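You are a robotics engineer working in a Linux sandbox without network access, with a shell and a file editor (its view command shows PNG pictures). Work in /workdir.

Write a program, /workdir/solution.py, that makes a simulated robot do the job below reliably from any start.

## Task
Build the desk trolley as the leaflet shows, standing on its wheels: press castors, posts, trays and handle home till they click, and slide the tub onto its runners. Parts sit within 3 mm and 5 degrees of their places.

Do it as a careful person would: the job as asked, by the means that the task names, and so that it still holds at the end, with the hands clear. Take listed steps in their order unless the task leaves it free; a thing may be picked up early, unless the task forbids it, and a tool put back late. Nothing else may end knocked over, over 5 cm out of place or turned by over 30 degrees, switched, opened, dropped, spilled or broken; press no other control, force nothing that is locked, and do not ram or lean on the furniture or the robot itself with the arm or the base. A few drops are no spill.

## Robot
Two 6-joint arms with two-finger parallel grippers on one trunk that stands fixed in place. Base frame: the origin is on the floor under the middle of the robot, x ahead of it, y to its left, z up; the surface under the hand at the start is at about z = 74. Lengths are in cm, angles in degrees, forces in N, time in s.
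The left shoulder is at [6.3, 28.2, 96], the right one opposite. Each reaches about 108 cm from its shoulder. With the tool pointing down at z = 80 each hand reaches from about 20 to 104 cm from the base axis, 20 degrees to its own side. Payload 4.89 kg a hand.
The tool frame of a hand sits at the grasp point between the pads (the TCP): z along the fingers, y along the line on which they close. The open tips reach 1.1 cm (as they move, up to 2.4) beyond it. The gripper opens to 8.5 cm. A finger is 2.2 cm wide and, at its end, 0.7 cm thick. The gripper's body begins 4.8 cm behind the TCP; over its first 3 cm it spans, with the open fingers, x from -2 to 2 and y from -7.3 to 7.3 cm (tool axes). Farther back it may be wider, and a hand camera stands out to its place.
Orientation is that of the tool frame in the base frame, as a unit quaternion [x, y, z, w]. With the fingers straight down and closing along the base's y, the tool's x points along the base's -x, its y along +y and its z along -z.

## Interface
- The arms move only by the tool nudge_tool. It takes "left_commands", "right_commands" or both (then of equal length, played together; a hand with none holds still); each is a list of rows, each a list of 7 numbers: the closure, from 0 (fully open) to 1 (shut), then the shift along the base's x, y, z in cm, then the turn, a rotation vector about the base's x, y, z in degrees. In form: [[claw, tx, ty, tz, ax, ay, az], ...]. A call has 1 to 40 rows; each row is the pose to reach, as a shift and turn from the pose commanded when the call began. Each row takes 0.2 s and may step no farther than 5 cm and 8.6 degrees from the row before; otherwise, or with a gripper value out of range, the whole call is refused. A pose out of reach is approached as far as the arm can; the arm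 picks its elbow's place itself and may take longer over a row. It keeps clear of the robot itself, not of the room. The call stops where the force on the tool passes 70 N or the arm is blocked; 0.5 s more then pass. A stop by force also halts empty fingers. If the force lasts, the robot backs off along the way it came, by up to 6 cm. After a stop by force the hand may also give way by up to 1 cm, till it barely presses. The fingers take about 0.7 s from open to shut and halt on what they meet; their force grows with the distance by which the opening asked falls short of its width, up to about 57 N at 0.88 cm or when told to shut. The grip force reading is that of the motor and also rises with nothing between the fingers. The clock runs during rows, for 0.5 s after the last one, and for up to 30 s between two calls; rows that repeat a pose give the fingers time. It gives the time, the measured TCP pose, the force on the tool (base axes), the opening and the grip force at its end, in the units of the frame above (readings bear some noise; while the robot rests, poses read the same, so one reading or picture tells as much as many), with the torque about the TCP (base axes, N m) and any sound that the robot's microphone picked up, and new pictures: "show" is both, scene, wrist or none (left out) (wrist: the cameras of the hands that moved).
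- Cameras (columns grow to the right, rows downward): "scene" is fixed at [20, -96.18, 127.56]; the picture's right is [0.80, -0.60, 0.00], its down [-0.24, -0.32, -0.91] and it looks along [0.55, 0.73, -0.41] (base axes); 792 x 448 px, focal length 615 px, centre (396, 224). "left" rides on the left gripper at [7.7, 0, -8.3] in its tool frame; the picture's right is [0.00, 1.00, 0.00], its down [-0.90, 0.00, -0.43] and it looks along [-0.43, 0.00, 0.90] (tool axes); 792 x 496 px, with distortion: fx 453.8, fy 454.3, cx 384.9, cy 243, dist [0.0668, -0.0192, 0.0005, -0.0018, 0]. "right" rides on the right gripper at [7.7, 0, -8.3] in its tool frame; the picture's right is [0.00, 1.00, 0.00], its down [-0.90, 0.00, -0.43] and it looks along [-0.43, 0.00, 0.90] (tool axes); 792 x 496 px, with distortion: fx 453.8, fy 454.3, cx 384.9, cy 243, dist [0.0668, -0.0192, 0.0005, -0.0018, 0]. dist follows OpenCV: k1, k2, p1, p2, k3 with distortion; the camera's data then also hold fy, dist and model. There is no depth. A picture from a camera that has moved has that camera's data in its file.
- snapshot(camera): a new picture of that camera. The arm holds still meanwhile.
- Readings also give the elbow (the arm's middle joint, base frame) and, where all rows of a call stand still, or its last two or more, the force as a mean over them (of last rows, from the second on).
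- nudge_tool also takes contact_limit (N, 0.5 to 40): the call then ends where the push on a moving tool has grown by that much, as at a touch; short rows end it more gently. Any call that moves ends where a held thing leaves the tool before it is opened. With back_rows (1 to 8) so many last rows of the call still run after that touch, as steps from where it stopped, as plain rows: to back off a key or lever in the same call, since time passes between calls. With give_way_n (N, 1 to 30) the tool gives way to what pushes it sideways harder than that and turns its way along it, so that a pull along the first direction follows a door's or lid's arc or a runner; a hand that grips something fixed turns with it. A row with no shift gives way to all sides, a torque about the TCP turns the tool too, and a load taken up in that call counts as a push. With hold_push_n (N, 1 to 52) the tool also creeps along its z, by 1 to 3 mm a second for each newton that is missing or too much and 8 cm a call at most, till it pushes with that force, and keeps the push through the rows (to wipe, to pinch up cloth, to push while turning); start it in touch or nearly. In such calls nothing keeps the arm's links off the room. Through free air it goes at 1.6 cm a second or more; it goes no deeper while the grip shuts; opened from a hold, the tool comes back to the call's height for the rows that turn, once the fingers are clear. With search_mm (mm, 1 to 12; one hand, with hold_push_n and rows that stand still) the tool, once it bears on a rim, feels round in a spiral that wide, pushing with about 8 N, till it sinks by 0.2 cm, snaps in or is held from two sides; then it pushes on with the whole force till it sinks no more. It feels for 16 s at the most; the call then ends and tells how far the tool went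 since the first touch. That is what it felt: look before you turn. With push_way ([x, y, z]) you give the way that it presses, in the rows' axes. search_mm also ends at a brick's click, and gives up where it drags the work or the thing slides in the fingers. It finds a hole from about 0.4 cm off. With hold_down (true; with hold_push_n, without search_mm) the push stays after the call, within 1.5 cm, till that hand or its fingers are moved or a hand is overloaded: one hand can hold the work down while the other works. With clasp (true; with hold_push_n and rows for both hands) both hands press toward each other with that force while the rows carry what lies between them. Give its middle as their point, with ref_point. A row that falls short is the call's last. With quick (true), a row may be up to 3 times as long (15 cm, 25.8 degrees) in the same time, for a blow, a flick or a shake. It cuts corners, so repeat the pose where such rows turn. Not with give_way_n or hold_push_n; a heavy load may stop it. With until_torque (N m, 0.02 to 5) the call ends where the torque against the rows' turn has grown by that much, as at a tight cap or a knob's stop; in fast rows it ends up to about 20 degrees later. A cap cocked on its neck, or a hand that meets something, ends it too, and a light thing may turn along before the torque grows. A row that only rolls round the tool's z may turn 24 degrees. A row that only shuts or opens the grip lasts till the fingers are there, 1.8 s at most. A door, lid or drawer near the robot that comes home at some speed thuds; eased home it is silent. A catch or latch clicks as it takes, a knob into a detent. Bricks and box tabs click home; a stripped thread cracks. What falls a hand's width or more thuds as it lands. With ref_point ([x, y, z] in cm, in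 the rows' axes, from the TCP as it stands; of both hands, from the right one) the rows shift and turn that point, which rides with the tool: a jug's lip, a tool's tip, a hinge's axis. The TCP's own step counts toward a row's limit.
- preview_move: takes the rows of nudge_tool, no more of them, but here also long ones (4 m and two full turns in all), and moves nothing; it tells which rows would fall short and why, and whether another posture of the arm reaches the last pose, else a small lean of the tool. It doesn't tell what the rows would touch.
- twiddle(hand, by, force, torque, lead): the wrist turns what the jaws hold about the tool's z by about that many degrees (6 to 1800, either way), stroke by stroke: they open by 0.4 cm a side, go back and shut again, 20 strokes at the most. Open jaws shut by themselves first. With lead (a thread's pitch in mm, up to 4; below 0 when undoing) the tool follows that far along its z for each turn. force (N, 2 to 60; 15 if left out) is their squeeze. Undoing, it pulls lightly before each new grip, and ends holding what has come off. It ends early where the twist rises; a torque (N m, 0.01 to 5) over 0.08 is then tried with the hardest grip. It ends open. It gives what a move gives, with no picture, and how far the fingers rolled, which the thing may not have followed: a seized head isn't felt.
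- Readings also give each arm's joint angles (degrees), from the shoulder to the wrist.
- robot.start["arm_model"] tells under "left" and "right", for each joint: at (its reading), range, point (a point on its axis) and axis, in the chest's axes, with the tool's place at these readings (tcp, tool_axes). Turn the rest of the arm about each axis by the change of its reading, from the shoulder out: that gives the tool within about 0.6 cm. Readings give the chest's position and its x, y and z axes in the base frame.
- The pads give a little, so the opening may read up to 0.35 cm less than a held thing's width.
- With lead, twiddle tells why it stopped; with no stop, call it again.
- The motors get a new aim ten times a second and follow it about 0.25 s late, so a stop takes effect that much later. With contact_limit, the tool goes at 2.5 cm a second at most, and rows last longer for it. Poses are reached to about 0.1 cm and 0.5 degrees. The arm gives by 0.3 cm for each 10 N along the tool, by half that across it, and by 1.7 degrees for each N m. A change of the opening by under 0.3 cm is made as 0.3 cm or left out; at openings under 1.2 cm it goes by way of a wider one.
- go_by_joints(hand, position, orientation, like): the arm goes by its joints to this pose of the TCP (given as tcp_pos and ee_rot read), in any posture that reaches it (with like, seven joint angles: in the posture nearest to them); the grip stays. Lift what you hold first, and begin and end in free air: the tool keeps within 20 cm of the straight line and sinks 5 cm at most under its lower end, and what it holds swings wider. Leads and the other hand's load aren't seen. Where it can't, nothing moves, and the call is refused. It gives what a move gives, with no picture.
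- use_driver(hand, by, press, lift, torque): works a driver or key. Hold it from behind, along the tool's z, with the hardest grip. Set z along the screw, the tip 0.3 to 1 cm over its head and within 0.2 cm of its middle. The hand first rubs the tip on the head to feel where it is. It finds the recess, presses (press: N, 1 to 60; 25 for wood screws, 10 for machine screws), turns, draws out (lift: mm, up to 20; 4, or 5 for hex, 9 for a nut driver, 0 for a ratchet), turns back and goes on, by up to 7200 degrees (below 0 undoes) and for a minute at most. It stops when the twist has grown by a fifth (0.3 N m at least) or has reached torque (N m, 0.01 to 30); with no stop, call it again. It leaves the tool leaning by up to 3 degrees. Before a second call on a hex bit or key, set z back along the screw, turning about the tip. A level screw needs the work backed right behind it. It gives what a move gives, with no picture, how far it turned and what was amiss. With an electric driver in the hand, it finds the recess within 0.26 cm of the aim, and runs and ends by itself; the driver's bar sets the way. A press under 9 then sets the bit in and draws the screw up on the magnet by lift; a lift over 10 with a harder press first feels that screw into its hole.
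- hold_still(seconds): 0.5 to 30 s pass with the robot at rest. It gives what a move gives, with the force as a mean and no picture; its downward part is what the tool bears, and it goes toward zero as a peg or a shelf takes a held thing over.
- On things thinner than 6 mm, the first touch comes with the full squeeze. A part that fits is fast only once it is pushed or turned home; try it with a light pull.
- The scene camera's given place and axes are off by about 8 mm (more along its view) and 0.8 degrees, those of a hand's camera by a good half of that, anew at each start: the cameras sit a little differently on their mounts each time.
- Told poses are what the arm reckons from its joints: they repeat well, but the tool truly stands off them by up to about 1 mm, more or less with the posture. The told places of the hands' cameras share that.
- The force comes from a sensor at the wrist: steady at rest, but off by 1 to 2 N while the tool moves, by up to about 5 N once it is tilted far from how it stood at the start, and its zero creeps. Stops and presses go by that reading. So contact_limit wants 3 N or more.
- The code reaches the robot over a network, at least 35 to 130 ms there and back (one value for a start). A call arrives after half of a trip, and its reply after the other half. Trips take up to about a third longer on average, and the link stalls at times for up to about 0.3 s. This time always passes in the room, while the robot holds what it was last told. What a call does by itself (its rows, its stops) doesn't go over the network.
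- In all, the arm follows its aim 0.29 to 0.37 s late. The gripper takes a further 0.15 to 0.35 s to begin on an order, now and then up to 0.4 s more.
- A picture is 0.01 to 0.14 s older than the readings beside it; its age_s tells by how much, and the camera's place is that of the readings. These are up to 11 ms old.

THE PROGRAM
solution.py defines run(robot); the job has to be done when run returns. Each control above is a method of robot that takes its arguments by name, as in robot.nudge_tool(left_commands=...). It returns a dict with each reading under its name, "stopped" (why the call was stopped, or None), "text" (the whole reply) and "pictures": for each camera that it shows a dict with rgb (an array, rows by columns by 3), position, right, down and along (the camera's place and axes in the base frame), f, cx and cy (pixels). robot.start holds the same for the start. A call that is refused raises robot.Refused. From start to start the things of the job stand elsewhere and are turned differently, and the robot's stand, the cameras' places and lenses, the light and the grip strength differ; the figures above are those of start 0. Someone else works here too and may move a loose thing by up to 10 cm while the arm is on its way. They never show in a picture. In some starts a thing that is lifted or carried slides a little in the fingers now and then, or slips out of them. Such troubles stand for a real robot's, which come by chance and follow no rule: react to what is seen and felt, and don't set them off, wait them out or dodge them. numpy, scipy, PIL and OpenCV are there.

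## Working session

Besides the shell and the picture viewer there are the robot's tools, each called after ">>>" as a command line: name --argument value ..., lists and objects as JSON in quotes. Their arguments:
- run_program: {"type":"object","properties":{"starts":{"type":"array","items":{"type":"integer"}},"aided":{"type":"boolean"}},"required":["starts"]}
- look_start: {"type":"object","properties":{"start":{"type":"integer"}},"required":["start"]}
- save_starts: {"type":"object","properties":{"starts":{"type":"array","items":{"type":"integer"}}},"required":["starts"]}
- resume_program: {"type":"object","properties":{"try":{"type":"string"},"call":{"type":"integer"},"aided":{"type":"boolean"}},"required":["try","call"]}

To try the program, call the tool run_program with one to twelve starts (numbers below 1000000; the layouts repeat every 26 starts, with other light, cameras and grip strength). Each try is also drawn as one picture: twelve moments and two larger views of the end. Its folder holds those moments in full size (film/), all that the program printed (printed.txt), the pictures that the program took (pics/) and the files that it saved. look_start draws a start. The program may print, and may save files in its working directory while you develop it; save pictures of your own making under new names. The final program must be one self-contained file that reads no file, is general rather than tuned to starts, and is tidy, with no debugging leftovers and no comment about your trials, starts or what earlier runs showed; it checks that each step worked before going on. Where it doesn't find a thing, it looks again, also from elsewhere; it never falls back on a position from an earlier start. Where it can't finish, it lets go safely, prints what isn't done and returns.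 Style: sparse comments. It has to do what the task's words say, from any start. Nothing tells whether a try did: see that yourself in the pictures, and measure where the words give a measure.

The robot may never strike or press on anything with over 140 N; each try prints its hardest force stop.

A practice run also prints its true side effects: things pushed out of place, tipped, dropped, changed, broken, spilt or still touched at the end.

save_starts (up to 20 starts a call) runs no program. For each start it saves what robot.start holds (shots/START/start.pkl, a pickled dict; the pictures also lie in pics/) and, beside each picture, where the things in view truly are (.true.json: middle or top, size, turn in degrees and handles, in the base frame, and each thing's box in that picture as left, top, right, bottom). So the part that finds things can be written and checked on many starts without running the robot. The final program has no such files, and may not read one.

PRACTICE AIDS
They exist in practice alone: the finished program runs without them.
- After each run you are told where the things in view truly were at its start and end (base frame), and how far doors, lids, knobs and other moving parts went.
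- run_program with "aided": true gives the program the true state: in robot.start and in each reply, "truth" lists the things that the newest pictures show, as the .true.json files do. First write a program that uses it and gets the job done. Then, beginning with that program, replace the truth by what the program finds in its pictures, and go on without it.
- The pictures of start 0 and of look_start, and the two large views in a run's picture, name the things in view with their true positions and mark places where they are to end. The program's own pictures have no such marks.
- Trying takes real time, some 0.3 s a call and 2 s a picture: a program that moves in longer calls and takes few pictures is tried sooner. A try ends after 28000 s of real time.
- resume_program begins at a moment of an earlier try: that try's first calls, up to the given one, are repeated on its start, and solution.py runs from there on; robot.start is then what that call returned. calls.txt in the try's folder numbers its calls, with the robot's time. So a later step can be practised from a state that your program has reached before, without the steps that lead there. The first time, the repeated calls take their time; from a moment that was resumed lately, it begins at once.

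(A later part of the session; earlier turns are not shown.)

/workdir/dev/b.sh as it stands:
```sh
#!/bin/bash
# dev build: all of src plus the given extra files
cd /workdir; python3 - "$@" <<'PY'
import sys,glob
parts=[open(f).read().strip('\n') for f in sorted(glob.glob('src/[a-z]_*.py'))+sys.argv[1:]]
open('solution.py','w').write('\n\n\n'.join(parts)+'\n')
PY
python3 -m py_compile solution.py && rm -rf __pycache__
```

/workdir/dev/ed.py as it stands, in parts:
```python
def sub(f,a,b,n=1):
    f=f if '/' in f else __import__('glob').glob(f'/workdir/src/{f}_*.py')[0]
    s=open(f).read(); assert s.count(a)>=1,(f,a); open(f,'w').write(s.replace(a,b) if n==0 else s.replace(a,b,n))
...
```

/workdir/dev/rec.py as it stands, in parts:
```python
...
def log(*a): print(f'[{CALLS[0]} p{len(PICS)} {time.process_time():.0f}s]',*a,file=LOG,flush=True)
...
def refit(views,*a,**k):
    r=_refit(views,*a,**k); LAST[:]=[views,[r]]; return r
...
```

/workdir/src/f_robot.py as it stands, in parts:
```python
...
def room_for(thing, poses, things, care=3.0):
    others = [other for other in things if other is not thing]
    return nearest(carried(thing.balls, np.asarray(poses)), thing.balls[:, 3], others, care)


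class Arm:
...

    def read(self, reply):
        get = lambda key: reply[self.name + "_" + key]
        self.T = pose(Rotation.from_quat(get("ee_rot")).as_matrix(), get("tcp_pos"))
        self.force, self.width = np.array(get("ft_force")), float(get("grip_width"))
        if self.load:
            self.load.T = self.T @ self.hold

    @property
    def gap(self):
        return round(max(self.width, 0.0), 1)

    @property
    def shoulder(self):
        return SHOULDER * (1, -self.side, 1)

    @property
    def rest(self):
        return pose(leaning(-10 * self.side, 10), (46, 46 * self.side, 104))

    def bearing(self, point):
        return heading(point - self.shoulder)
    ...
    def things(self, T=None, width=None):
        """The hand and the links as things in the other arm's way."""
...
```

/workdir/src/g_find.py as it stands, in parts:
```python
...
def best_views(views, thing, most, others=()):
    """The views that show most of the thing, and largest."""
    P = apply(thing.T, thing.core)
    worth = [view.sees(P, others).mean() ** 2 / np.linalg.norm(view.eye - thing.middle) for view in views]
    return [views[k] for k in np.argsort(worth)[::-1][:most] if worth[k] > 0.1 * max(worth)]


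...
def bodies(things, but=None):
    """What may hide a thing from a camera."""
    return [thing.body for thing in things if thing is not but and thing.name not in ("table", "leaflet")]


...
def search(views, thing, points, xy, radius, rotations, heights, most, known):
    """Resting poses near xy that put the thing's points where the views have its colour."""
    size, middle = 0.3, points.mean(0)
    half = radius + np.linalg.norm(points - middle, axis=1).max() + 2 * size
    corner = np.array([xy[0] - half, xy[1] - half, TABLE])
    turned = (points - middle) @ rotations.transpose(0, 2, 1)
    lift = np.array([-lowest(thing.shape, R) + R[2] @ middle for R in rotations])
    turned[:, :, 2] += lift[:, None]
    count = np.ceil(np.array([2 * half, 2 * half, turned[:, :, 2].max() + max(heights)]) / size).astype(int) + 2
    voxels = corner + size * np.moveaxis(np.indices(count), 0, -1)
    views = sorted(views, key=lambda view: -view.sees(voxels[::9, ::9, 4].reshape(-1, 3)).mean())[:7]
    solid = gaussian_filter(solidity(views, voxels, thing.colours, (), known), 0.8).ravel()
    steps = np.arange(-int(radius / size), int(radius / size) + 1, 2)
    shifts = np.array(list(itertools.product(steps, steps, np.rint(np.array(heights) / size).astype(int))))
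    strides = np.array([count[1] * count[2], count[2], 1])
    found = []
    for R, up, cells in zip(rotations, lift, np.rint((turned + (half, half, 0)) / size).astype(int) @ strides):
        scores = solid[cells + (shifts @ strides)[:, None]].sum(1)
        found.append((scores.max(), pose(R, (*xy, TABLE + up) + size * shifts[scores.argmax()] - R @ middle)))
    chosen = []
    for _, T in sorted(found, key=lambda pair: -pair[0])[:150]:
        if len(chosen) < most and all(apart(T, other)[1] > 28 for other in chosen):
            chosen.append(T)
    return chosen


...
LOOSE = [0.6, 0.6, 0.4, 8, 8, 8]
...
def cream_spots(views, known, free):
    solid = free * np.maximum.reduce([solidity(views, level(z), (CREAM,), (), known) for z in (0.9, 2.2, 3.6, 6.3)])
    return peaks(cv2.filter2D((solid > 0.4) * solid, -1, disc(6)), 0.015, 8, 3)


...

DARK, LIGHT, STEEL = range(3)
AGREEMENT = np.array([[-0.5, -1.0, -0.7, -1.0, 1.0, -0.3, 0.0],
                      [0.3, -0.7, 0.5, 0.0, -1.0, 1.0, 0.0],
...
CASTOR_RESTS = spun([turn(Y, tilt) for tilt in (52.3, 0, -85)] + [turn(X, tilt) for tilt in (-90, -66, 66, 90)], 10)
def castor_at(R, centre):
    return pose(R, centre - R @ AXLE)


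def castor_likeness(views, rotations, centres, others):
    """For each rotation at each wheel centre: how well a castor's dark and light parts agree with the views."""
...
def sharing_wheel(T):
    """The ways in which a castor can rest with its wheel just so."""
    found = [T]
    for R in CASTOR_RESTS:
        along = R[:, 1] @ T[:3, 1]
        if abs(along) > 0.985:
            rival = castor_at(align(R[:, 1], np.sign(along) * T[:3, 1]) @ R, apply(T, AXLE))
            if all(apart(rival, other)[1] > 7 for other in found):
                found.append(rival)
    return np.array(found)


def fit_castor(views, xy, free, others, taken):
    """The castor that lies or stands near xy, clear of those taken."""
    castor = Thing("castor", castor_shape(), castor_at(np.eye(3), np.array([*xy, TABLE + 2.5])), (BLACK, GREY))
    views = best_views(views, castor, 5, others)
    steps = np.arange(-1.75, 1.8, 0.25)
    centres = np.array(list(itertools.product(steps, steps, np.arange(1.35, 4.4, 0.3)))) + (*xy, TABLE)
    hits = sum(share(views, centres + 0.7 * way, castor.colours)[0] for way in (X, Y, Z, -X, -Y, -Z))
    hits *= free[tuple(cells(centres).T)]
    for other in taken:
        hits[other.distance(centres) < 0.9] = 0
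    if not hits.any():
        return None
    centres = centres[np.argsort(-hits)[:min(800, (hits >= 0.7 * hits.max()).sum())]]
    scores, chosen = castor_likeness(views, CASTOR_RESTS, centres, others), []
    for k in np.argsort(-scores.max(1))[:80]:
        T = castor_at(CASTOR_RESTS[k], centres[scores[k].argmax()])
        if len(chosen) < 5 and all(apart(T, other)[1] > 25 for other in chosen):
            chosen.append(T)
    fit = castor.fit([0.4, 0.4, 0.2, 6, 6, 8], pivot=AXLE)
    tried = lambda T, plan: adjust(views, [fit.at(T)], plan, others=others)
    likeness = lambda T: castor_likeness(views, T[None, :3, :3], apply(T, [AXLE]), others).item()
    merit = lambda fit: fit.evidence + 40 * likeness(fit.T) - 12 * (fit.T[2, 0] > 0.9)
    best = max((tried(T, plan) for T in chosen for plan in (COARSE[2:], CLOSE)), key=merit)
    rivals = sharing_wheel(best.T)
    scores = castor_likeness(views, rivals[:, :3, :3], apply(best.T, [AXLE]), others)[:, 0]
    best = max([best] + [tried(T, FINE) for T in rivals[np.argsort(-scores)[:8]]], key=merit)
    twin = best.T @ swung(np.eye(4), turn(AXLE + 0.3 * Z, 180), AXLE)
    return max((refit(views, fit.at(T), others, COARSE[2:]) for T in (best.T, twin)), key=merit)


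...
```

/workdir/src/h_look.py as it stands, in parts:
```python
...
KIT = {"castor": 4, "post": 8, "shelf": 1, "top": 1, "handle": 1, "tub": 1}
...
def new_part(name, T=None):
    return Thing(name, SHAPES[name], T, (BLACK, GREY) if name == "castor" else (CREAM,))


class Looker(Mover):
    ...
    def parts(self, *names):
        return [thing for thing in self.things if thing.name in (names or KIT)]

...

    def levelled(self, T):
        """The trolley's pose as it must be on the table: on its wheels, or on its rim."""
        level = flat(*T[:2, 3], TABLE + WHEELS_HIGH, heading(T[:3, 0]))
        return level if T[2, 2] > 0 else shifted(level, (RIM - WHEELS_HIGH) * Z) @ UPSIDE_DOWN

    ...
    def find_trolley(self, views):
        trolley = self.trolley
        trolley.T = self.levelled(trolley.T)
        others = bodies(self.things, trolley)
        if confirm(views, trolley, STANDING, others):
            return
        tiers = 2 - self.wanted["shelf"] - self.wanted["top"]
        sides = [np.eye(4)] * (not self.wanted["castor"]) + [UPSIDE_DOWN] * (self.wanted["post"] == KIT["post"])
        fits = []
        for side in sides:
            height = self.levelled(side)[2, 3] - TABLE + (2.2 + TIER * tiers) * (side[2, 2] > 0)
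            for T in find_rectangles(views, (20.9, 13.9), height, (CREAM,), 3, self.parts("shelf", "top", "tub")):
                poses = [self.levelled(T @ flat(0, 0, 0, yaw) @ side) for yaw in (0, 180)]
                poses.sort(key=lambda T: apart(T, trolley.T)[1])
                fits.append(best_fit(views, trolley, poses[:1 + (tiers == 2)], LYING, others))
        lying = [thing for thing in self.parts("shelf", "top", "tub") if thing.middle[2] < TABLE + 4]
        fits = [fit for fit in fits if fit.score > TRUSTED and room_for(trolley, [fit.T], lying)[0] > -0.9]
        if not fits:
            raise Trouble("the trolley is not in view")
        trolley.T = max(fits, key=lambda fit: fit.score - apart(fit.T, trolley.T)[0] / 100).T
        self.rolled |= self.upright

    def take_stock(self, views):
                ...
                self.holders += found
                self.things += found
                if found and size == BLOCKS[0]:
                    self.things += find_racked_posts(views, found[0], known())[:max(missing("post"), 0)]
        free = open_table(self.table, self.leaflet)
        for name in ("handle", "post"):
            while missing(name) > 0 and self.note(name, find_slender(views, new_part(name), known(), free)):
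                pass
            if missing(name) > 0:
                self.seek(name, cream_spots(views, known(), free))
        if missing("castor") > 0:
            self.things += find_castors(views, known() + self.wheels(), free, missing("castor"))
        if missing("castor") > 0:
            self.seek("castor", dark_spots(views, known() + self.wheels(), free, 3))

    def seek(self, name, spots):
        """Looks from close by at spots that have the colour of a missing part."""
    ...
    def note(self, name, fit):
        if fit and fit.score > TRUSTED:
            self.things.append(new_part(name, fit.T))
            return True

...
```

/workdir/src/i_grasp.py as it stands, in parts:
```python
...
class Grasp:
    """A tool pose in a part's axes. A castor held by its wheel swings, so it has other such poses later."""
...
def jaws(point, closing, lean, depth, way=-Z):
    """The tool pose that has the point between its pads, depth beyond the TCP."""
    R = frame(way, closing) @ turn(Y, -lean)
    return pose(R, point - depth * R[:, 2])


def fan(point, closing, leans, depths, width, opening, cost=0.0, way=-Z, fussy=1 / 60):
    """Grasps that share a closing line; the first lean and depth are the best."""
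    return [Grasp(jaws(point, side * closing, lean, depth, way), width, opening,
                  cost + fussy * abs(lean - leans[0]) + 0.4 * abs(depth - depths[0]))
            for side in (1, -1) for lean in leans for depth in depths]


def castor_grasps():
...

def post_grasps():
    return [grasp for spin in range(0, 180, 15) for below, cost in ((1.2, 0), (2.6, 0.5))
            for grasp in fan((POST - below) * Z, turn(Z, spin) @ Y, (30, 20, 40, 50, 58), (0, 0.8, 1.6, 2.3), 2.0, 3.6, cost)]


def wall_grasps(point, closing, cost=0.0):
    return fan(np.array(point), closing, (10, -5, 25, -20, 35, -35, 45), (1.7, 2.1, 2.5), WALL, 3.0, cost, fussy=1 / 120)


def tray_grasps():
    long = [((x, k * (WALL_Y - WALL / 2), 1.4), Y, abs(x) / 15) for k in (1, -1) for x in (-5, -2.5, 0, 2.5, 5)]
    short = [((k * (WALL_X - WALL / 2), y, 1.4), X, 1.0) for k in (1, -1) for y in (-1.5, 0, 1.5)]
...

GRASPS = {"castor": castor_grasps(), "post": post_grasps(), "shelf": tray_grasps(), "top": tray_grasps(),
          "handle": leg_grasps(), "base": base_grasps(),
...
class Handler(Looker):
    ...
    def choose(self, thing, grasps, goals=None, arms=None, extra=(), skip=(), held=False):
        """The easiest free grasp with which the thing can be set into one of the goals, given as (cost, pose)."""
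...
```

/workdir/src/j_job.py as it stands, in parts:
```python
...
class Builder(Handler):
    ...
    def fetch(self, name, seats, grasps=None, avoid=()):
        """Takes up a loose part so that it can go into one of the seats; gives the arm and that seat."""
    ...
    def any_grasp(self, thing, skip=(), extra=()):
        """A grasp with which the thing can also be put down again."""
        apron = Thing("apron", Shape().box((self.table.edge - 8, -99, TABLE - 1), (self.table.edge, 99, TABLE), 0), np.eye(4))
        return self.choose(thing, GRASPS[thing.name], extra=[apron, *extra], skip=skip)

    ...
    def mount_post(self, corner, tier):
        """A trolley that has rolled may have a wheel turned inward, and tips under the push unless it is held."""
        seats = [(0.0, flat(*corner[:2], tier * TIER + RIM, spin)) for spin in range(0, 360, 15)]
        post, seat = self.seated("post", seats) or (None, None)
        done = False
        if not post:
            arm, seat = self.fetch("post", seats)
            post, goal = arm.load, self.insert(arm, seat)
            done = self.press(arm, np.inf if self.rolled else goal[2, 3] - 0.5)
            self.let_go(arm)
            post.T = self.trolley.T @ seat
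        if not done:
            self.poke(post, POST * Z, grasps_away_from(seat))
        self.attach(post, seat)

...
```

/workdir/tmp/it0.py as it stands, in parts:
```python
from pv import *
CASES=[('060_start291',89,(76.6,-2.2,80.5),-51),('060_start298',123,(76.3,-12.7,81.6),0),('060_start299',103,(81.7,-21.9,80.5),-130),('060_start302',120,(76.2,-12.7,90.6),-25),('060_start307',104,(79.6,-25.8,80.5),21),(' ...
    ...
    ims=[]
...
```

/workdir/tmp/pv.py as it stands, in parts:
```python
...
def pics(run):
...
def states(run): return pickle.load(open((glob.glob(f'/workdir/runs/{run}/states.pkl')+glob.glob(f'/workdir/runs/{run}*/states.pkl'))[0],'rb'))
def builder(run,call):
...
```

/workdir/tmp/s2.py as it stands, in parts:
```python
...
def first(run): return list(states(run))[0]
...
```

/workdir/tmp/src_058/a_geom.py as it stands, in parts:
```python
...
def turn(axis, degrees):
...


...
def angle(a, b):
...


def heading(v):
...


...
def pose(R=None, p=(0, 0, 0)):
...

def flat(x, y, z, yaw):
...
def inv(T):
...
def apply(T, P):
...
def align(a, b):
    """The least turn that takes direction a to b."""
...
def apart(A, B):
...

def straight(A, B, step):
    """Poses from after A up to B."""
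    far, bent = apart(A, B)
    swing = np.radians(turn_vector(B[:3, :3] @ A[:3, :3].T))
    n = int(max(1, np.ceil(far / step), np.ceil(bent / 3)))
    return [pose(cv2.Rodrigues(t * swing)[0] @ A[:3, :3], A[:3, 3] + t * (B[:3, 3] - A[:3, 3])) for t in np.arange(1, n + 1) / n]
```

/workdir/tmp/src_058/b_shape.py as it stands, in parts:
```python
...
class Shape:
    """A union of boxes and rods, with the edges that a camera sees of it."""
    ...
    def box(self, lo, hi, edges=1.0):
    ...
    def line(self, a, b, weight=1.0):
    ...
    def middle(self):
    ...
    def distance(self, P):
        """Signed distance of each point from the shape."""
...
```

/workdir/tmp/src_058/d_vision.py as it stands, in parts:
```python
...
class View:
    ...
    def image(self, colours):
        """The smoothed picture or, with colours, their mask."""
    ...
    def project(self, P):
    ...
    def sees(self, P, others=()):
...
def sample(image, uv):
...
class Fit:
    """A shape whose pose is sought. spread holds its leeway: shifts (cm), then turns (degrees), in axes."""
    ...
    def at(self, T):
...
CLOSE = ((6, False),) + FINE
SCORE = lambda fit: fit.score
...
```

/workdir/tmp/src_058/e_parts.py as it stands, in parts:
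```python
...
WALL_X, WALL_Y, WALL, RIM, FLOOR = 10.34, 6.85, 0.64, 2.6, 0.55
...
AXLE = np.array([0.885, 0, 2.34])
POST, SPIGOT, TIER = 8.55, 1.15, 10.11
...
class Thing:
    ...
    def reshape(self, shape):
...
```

View /workdir/tmp/a.png

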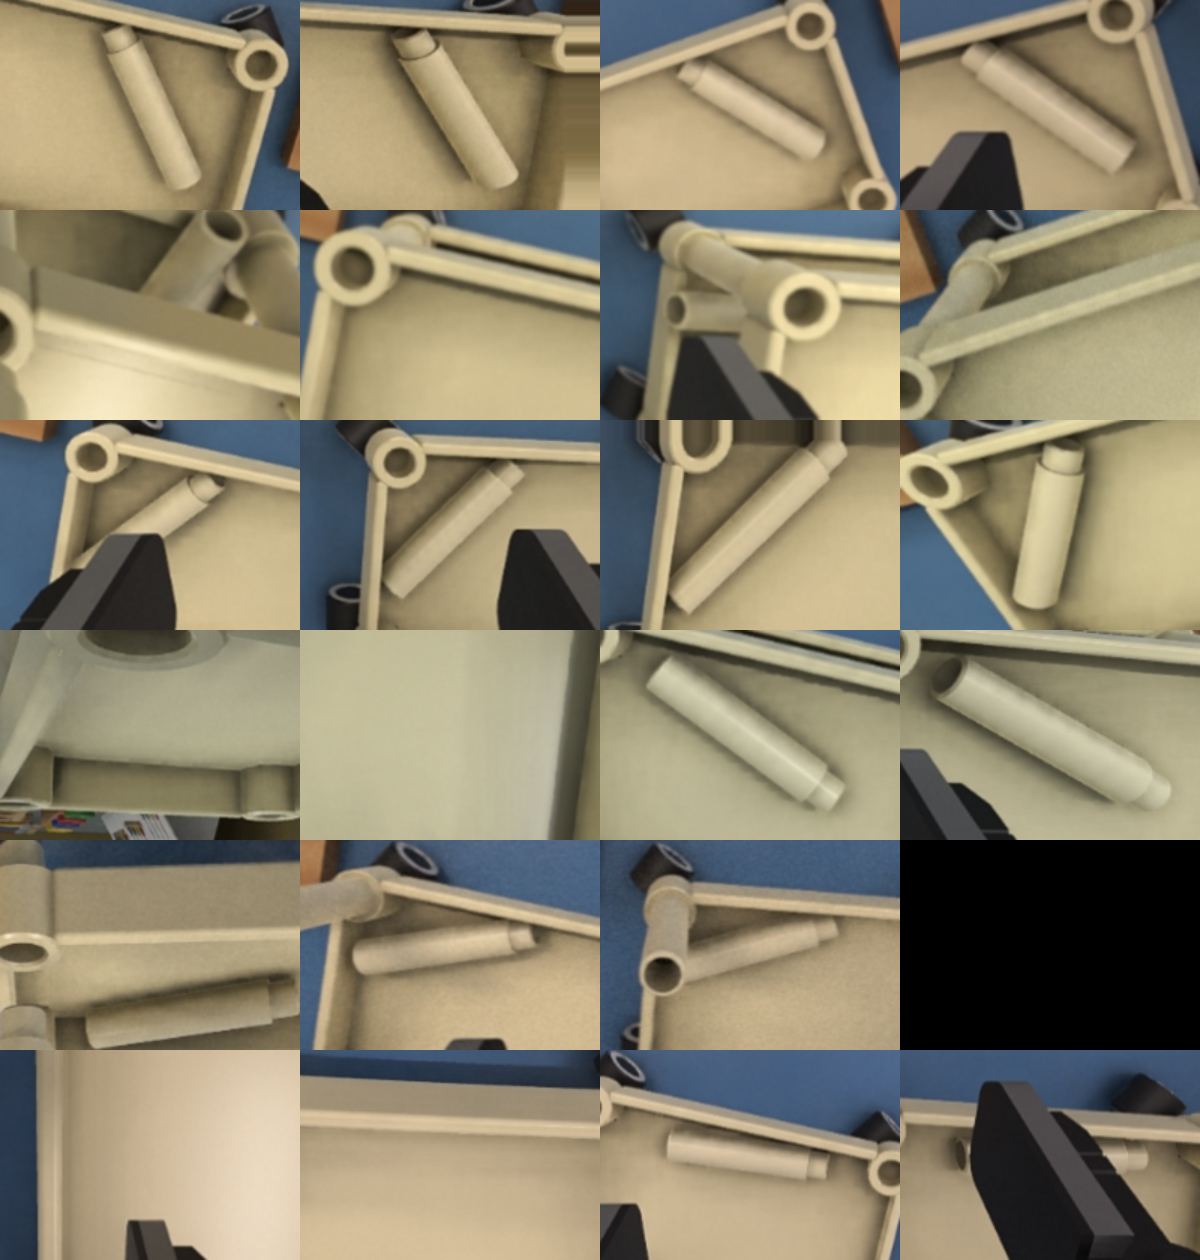

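```bash
cd /workdir/tmp; cat > it1.py <<'E'
from pv import *
from it0 import CASES
import time
def inside_poses(views, tray, known, most=3):
    """Where two edges, a post's width apart, cross the floor of a tray; its pose has z = 0 there."""
    step=0.1
    grid = np.moveaxis(np.mgrid[-9:9.01:step, -6.5:6.51:step], 0, -1)
    near = np.moveaxis(np.mgrid[-4.5:4.51:step, -4.5:4.51:step], 0, -1)
    found=[]
    for height in (1.0, 2.0, 3.0):
        P = apply(tray, np.dstack([grid, np.full(grid.shape[:2], height)])).reshape(-1, 3)
        slopes, count = [], 0.7
        for view in views:
            seen = view.sees(P[::1], known).reshape(grid.shape[:2])
            light = np.log(sample(view.image(None), view.project(P)).mean(1) + 4).reshape(seen.shape)
            slopes.append(np.dstack(np.gradient(light)) * seen[..., None]); count = count + seen
        for yaw in range(0, 180, 4):
            R = turn(Z, yaw)
            edge = sum(np.minimum(np.abs(slope @ R[:2, 1]) / 0.05, 1) for slope in slopes) / count
            along, aside = np.moveaxis(near @ R[:2, :2], 2, 0)
            sides = [((np.abs(along) < 4.2) & (np.abs(aside - k) < 0.12)).astype(np.float32) for k in (-1.06, 0, 1.06)]
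            a,m,b = (cv2.filter2D(edge, -1, k / k.sum(), borderType=cv2.BORDER_CONSTANT) for k in sides)
            both = np.sqrt(np.maximum(a*b,0))-0.7*m
            k = np.unravel_index(both.argmax(), both.shape)
            found.append((both[k], tray @ flat(*grid[k], height, yaw)))
    found.sort(key=lambda f:-f[0]); chosen=[]
    for s,T in found:
        if len(chosen)<most and all(apart(T,o)[0]>1.5 or apart(T,o)[1]>15 for _,o in chosen): chosen.append((s,T))
    return chosen
for run,n,c,yaw in CASES:
    st=states(run); call=pics(run)[n]['call']; k=max(k for k in st if isinstance(k,int) and k<=call); s=builder(run,k)
    s.trolley.T=dict(pics(run)[n]['things'])['base']
    vs=[view(run,k) for k in range(n-12,n)]
    tiers=2-s.wanted['shelf']-s.wanted['top']
    print(run,c,yaw)
    for name,floor in [('trolley',s.trolley.T@pose(None,(FLOOR+TIER*tiers)*Z))]+[(t.name,t.T@pose(None,FLOOR*Z)) for t in s.parts('shelf','top','tub')]:
        t0=time.time(); post=new_part('post',floor); others=bodies(s.things)
        probe=Thing('floor',Shape().box((-9,-5,1),(9,5,2)),floor); bv=best_views(vs,probe,4,others)
        out=[]
        for sc,T in inside_poses(bv,floor,others):
            poses=[T@flat(0,0,0,e)@pose(turn(Y,90),-3.7*X) for e in (0,180)]
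            fits=[refit(bv,Fit(post.shape,P,LOOSE,pivot=3.7*Z),others,CLOSE) for P in poses]; f=max(fits,key=SCORE); post.T=f.T
            out.append('%.2f h%.0f>%.2f %s t%.0f r%.1f'%(sc,(T-floor)[2,3],f.score,post.middle.round(1),angle(f.T[:3,2],Z),room_for(post,[f.T],s.things)[0]))
        print('  ',name,len(bv),'%.1fs'%(time.time()-t0),' | '.join(out))
E
python3 it1.py
```

```text
060_start291 (76.6, -2.2, 80.5) -51
   trolley 4 5.9s 0.58 h1>0.84 [76.6 -2.2 80.6] t90 r-0.1 | 0.45 h3>0.75 [76.5 -2.2 80.8] t93 r-0.1 | 0.34 h2>0.43 [80.6  0.5 81.2] t83 r-1.2
   shelf 4 5.1s 0.29 h3>0.43 [94.2 41.4 77.9] t93 r0.1 | 0.26 h3>0.40 [94.2 41.3 78. ] t92 r0.2 | 0.24 h2>0.42 [96.8 40.1 76.1] t90 r-0.7
   top 4 4.5s 0.23 h2>0.22 [104.7 -41.7  77.5] t96 r-1.7 | 0.22 h1>0.38 [104.  -37.1  77.2] t94 r-0.7 | 0.21 h1>0.35 [103.3 -36.2  76.5] t84 r-0.7
   tub 2 3.2s 0.54 h2>0.56 [ 70.9 -40.3  77.5] t90 r-0.9 | 0.43 h2>0.59 [ 68.6 -41.6  77.2] t93 r-1.1 | 0.33 h1>0.56 [ 75.  -50.9  75.6] t90 r-1.0
060_start298 (76.3, -12.7, 81.6) 0
   trolley 4 5.0s 0.37 h3>0.39 [84.8 -6.9 91.2] t90 r-0.8 | 0.27 h3>0.37 [83.9 -1.1 92.4] t91 r-0.4 | 0.27 h2>0.35 [73.5 -1.  91.8] t89 r-1.1
   top 4 4.8s 0.29 h2>0.24 [ 93.9 -30.   77.5] t93 r-1.4 | 0.26 h3>0.45 [104.  -32.7  77.9] t95 r-0.5 | 0.22 h2>0.25 [ 94.  -29.4  77.5] t93 r-1.4
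   tub 2 3.4s 0.45 h2>0.47 [ 77.2 -40.3  77.4] t90 r-0.9 | 0.43 h3>0.53 [ 70.1 -49.1  77.4] t99 r-1.0 | 0.36 h2>0.38 [ 71.5 -50.1  77.5] t90 r-1.0
060_start299 (81.7, -21.9, 80.5) -130
   trolley 4 4.7s 0.64 h1>0.85 [ 81.7 -21.9  80.6] t91 r-0.1 | 0.34 h2>0.62 [ 80.5 -20.9  80.6] t90 r-1.0 | 0.32 h3>0.59 [ 81.8 -21.8  81.5] t93 r0.2
   shelf 4 5.0s 0.37 h3>0.47 [99.  14.8 76.7] t95 r-0.7 | 0.30 h3>0.48 [98.7 14.4 77.2] t83 r-0.3 | 0.27 h3>0.48 [98.8 16.8 76.8] t94 r-0.4
   top 3 3.8s 0.29 h2>0.52 [100.5 -55.   76.9] t90 r-0.8 | 0.28 h3>0.37 [ 89.1 -51.7  78.4] t94 r-0.5 | 0.27 h1>0.34 [ 89.9 -52.4  76.6] t93 r-0.3
   tub 1 2.1s 0.08 h3>0.13 [ 79.4 -48.1  77.4] t90 r-1.0 | 0.08 h3>0.19 [ 78.9 -59.1  77.6] t90 r-1.0 | 0.08 h3>0.14 [ 77.9 -45.7  77.6] t93 r0.1
060_start302 (76.2, -12.7, 90.6) -25
   trolley 4 5.3s 0.55 h1>0.85 [ 76.2 -12.8  90.6] t90 r-0.1 | 0.50 h2>0.59 [ 75.2 -14.9  90.6] t90 r-0.8 | 0.49 h2>0.76 [ 75.7 -13.8  90.6] t89 r-0.2
   top 4 5.1s 0.30 h3>0.37 [ 98.6 -48.7  77.5] t92 r-1.3 | 0.23 h3>0.45 [ 98.7 -49.1  77.6] t87 r-0.9 | 0.22 h2>0.28 [ 88.6 -53.2  77.5] t85 r-1.0
   tub 2 2.9s 0.49 h3>0.66 [ 70.6 -46.4  77.6] t90 r-0.9 | 0.47 h2>0.56 [ 71.6 -46.3  76.5] t93 r-1.1 | 0.36 h1>0.65 [ 70.6 -45.9  75.7] t89 r-0.8
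060_start307 (79.6, -25.8, 80.5) 21
   trolley 4 4.4s 0.59 h1>0.78 [ 79.6 -25.8  80.5] t91 r-0.2 | 0.55 h3>0.69 [ 79.5 -25.8  81.6] t95 r0.0 | 0.38 h3>0.50 [ 80.  -27.4  82.2] t97 r-0.9
   shelf 4 4.7s 0.40 h3>0.47 [97.3 15.3 76.6] t94 r-0.6 | 0.31 h2>0.37 [86.2  9.6 76.7] t88 r-0.8 | 0.31 h2>0.41 [86.2 10.3 76.7] t88 r-0.8
   top 2 3.4s 0.36 h3>0.50 [106.5 -48.4  77.4] t93 r-0.7 | 0.30 h3>0.59 [105.1 -46.2  77.8] t90 r-0.3 | 0.27 h3>0.57 [104.3 -59.1  78.2] t90 r-0.3
   tub 3 3.7s 0.43 h2>0.53 [ 78.6 -51.4  76.6] t90 r-1.0 | 0.40 h3>0.55 [ 77.2 -51.4  76.7] t94 r-1.0 | 0.40 h3>0.51 [ 79.8 -51.4  76.6] t91 r-1.1
060_start311 (79.1, -15.9, 80.5) -176
   trolley 4 5.0s 0.59 h1>0.78 [ 79.1 -15.9  80.5] t90 r-0.2 | 0.52 h3>0.54 [ 78.9 -16.   81.6] t92 r0.1 | 0.43 h1>0.63 [ 79.4 -17.1  80.6] t92 r-0.2
   shelf 4 4.9s 0.25 h2>0.41 [93.4 23.5 76.1] t88 r-1.4 | 0.24 h3>0.53 [107.6  16.8  76.9] t94 r-0.4 | 0.21 h2>0.44 [103.3  24.1  75.9] t86 r-1.3
   top 3 4.3s 0.30 h3>0.45 [101.1 -45.7  78. ] t101 r-1.4 | 0.23 h3>0.58 [106.1 -59.7  78.1] t91 r-0.3 | 0.22 h2>0.36 [107.2 -53.9  77.8] t91 r-1.0
   tub 3 4.1s 0.52 h1>0.65 [ 71.  -53.5  75.3] t91 r-0.8 | 0.51 h3>0.61 [ 70.9 -53.2  77.7] t82 r-0.9 | 0.50 h2>0.52 [ 82.1 -52.3  77.4] t89 r-0.9
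```

```bash
cd /workdir; cp -r src tmp/src_060; cat dev/ed.py; PYTHONPATH=dev python3 - <<'E'
from ed import *
sub('g','''DARK, LIGHT, STEEL = range(3)
''','''def twin_edges(views, floor, size, others):
    """Poses over a floor that have an edge on both sides of their x axis, a post's width apart; the clearest first."""
    grid, near = (np.moveaxis(np.mgrid[-x:x + 0.01:0.1, -y:y + 0.01:0.1], 0, -1) for x, y in (size, (4.5, 4.5)))
    found = []
    for height in (1.0, 2.0, 3.0):
        P = apply(floor, np.dstack([grid, np.full(grid.shape[:2], height)])).reshape(-1, 3)
        seen = np.reshape([view.sees(P, others) for view in views], (-1, *grid.shape[:2]))
        light = np.log([sample(view.image(None), view.project(P)).mean(1) + 4 for view in views]).reshape(seen.shape)
        slopes = np.stack(np.gradient(light, axis=(1, 2)), -1)
        for yaw in range(0, 180, 4):
            axes = turn(Z, yaw)[:2, :2]
            edge = (np.minimum(np.abs(slopes @ axes[:, 1]) / 0.05, 1) * seen).sum(0) / (seen.sum(0) + 0.7)
            along, aside = np.moveaxis(near @ axes, 2, 0)
            lines = [(np.abs(along) < 4.2) & (np.abs(aside - by) < 0.12) for by in (-1.06, 0, 1.06)]
            left, middle, right = (cv2.filter2D(edge, -1, line / line.sum(), borderType=cv2.BORDER_CONSTANT) for line in lines)
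            merit = np.sqrt(np.abs(left * right)) - 0.7 * middle
            found.append((merit.max(), floor @ flat(*grid.reshape(-1, 2)[merit.argmax()], height, yaw)))
    return distinct([T for _, T in sorted(found, key=lambda pair: -pair[0])], 3, 1.5, 15)


def find_inside(views, post, tray, known):
    """A post that lies in a tray, whose colour it shares; tray is that tray's pose."""
    floor = flat(*tray[:2, 3], tray[2, 3] + FLOOR * (tray[2, 2] > 0), heading(tray[:3, 0]))
    others = bodies(known)
    views = best_views(views, Thing("floor", Shape().box((-5, -5, 1), (5, 5, 2)), floor), 4, others)
    fit = Fit(post.shape, floor, LOOSE, pivot=np.mean(post.bounds, 0))
    fits = [refit(views, fit.at(T @ flat(0, 0, 0, end) @ pose(turn(Y, 90), -fit.pivot[2] * X)), others, CLOSE)
            for T in (twin_edges(views, floor, (9, 6.5), others) if views else ()) for end in (0, 180)]
    fits = [fit for fit in fits if fit.score > 0.68 and min(thing.distance(apply(fit.T, post.core)).min() for thing in known) > 0.4]
    return max(fits, key=SCORE, default=None)


DARK, LIGHT, STEEL = range(3)
''')
sub('g','''    chosen = []
    for _, T in sorted(found, key=lambda pair: -pair[0])[:150]:
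        if len(chosen) < most and all(apart(T, other)[1] > 28 for other in chosen):
            chosen.append(T)
    return chosen
''','''    return distinct([T for _, T in sorted(found, key=lambda pair: -pair[0])[:150]], most, np.inf, 28)
''')
sub('g','''    scores, chosen = castor_likeness(views, CASTOR_RESTS, centres, others), []
    for k in np.argsort(-scores.max(1))[:80]:
        T = castor_at(CASTOR_RESTS[k], centres[scores[k].argmax()])
        if len(chosen) < 5 and all(apart(T, other)[1] > 25 for other in chosen):
            chosen.append(T)
''','''    scores = castor_likeness(views, CASTOR_RESTS, centres, others)
    chosen = distinct([castor_at(CASTOR_RESTS[k], centres[scores[k].argmax()]) for k in np.argsort(-scores.max(1))[:80]], 5, np.inf, 25)
''')
sub('g','''    found = [T]
    for R in CASTOR_RESTS:
        along = R[:, 1] @ T[:3, 1]
        if abs(along) > 0.985:
            rival = castor_at(align(R[:, 1], np.sign(along) * T[:3, 1]) @ R, apply(T, AXLE))
            if all(apart(rival, other)[1] > 7 for other in found):
                found.append(rival)
    return np.array(found)
''','''    rivals = [castor_at(align(R[:, 1], np.sign(along) * T[:3, 1]) @ R, apply(T, AXLE))
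              for R, along in zip(CASTOR_RESTS, CASTOR_RESTS[:, :, 1] @ T[:3, 1]) if abs(along) > 0.985]
    return np.array(distinct([T] + rivals, np.inf, np.inf, 7))
''')
sub('a','''def straight(A, B, step):''','''def distinct(poses, most, far, bent):
    """The first poses that are shifted or turned from each other by more than so much."""
    chosen = []
    for T in poses:
        if all((np.array(apart(T, other)) > (far, bent)).any() for other in chosen):
            chosen.append(T)
        if len(chosen) >= most:
            break
    return chosen


def straight(A, B, step):''')
sub('h','''    def levelled(self, T):''','''    @property
    def deck(self):
        """The pose of the trolley's highest tray, in its axes."""
        return pose(None, TIER * (2 - self.wanted["shelf"] - self.wanted["top"]) * Z)

    def levelled(self, T):''')
sub('h','''        tiers = 2 - self.wanted["shelf"] - self.wanted["top"]
''','')
sub('h','(2.2 + TIER * tiers) * (side[2, 2] > 0)','(2.2 + self.deck[2, 3]) * (side[2, 2] > 0)')
sub('h','poses[:1 + (tiers == 2)]','poses[:2 - self.wanted["top"]]')
sub('h','''            if missing(name) > 0:
                self.seek(name, cream_spots(views, known(), free))
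''','''        for tray in [self.trolley.T @ self.deck] + [tray.T for tray in self.parts("shelf", "top", "tub")]:
            while missing("post") > 0 and self.note("post", find_inside(views, new_part("post"), tray, known())):
                pass
        for name in ("handle", "post"):
            if missing(name) > 0:
                self.seek(name, cream_spots(views, known(), free))
''')
sub('i','''def post_grasps():
    return [grasp for spin in range(0, 180, 15) for below, cost in ((1.2, 0), (2.6, 0.5))
            for grasp in fan((POST - below) * Z, turn(Z, spin) @ Y, (30, 20, 40, 50, 58), (0, 0.8, 1.6, 2.3), 2.0, 3.6, cost)]
''','''def post_grasps():
    """By the upper end, for pressing it in."""
    return [grasp for spin in range(0, 180, 15) for below, cost in ((1.2, 0), (2.6, 0.5))
            for grasp in fan((POST - below) * Z, turn(Z, spin) @ Y, (30, 20, 40, 50, 58), (0, 0.8, 1.6, 2.3), 2.0, 3.6, cost)]


def cross_grasps():
    """Across a post, for taking it out of a tight spot."""
    return [Grasp(jaws(z * Z, turn(Z, spin) @ Y, 90 + lean, 1.6 + abs(lean) / 62), 2.0, opening, 2.4 - opening / 2 + abs(z - 4) / 8)
            for spin in range(0, 360, 15) for z in (4, 2.3, 5.8, 0.7, 7.6) for lean in (0, 20, -20, 40, -40, 55) for opening in (3.4, 2.7)]
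''')
sub('i','''GRASPS = {"castor": castor_grasps(), "post": post_grasps(),''','''POST_GRASPS = post_grasps()
GRASPS = {"castor": castor_grasps(), "post": POST_GRASPS + cross_grasps(),''')
sub('j','''self.fetch("post", seats)''','''self.fetch("post", seats, POST_GRASPS)''')
E
dev/b.sh; cd tmp; cat > mr.py <<'E'
from pv import *
import time,re
for run,n in [('060_start288',161),('060_start291',152),('060_start299',248),('060_start304',266),('060_start307',242),('060_start291',89),('060_start299',103),('060_start302',120),('060_start307',104),('060_start311',72),('060_start289',167)]:
    st=states(run); call=pics(run)[n]['call']; k=max(k for k in st if isinstance(k,int) and k<=call); s=builder(run,k)
    th=pics(run)[n]['things']; s.wanted=dict(pics(run)[n]['wanted'])
    s.trolley.T=dict(th)['base']; s.things=[t for t in s.things if t.name not in KIT]+[new_part(a,T) for a,T in th if a in KIT]
    vs=[view(run,k) for k in range(n-12,n)]
    if len(s.parts('post'))<s.wanted['post']:
        for tray in [s.trolley.T@s.deck]+[t.T for t in s.parts('shelf','top','tub')]:
            t0=time.time(); f=find_inside(vs,new_part('post'),tray,s.things[1:]); 
            if s.note('post',f): print('  found',round(f.score,2),'%.1fs'%(time.time()-t0))
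    for p in s.parts('post'):
        if p.T[2,2]<0.99:
            t0=time.time(); a=s.any_grasp(p); b=s.choose(p,POST_GRASPS)
            print(run,n,p.middle.round(1),'axis',p.T[:3,2].round(2),'direct',b and round(b.cost,2),'any',a and (round(a.cost,2),a.grasp.opening,(inv(p.T)@p.T@a.grasp.T)[2,3].round(1),round(angle(a.grasp.T[:3,2],-Z))),'%.1fs'%(time.time()-t0))
E
python3 mr.py
```

```text
def sub(f,a,b,n=1):
    f=f if '/' in f else __import__('glob').glob(f'/workdir/src/{f}_*.py')[0]
    s=open(f).read(); assert s.count(a)>=1,(f,a); open(f,'w').write(s.replace(a,b) if n==0 else s.replace(a,b,n))
def between(f,a,b,new):
    f=f if '/' in f else __import__('glob').glob(f'/workdir/src/{f}_*.py')[0]
    s=open(f).read(); i=s.index(a); j=s.index(b,i+1); open(f,'w').write(s[:i]+new+s[j:])
  found 0.69 3.1s
060_start288 161 [82.4 -8.6 75. ] axis [ 0.99 -0.16 -0.  ] direct None any None 2.7s
060_start288 161 [ 75.4 -67.1  75. ] axis [-0.94 -0.33  0.02] direct None any None 2.1s
060_start291 152 [68.2 15.1 75. ] axis [ 0.96 -0.29 -0.  ] direct None any None 2.0s
060_start299 248 [85.6 -3.5 75. ] axis [ 1.    0.03 -0.  ] direct None any None 2.4s
060_start299 248 [92.8 -1.9 76.1] axis [-0.95  0.09  0.3 ] direct None any (np.float64(1.01), 3.4, np.float64(5.4), 50) 3.3s
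060_start304 266 [75.8  9.6 75.5] axis [ 0.98  0.19 -0.1 ] direct None any None 1.5s
060_start307 242 [84.9  0.2 75.1] axis [ 1.   -0.03 -0.01] direct None any (np.float64(1.25), 3.4, np.float64(5.1), 110) 0.1s
060_start307 242 [87.5 -7.4 75. ] axis [ 0.94  0.34 -0.01] direct None any None 1.7s
  found 0.84 4.9s
060_start291 89 [76.6 -2.2 80.6] axis [ 0.78  0.63 -0.01] direct 2.57 any (np.float64(1.53), 3.4, np.float64(3.3), 110) 0.9s
  found 0.85 4.9s
060_start299 103 [85.6 -3.4 76.1] axis [ 0.95 -0.02  0.32] direct None any None 2.5s
060_start299 103 [ 81.7 -21.9  80.6] axis [ 0.77 -0.64 -0.01] direct None any (np.float64(1.25), 3.4, np.float64(3.3), 110) 0.5s
  found 0.85 4.9s
060_start302 120 [ 76.2 -12.8  90.6] axis [-0.42 -0.91 -0.  ] direct None any (np.float64(1.46), 3.4, np.float64(3.3), 110) 2.3s
  found 0.76 4.8s
060_start307 104 [85.   0.2 75. ] axis [ 1.   -0.03 -0.01] direct None any (np.float64(1.31), 3.4, np.float64(5.1), 110) 0.2s
060_start307 104 [80.2 10.3 76.7] axis [-0.83  0.56  0.02] direct None any (np.float64(1.28), 3.4, np.float64(4.7), 70) 1.3s
060_start307 104 [ 79.6 -25.8  80.5] axis [ 0.36 -0.93  0.01] direct None any None 2.8s
  found 0.79 5.3s
060_start311 72 [ 79.1 -15.9  80.5] axis [ 0.08 -1.   -0.01] direct None any None 2.7s
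060_start289 167 [76.3  9.1 76.9] axis [ 0.09 -1.   -0.03] direct None any (np.float64(1.12), 3.4, np.float64(3.3), 110) 1.7s
060_start289 167 [79.2 36.1 75.1] axis [ 0.51  0.86 -0.02] direct 1.71 any (np.float64(1.02), 3.4, np.float64(3.3), 110) 0.1s
060_start289 167 [65.9 31.3 76.9] axis [-0.82  0.58 -0.01] direct 1.45 any (np.float64(1.05), 3.4, np.float64(3.3), 110) 0.2s
```

```bash
cd /workdir/tmp; cat > x.py <<'E'
from pv import *
ims=[]
for run,n in [('060_start288',161),('060_start291',152),('060_start299',248),('060_start304',266),('060_start307',242)]:
    for k in (n,n+1): ims.append(cv2.resize(view(run,k).rgb[40:440,100:700,::-1],None,fx=0.66,fy=0.66))
ims+=[ims[0]*0]*2
cv2.imwrite('a.png',np.vstack([np.hstack(ims[k:k+4]) for k in range(0,len(ims),4)]))
E
python3 x.py
```

```text
(no output)
```

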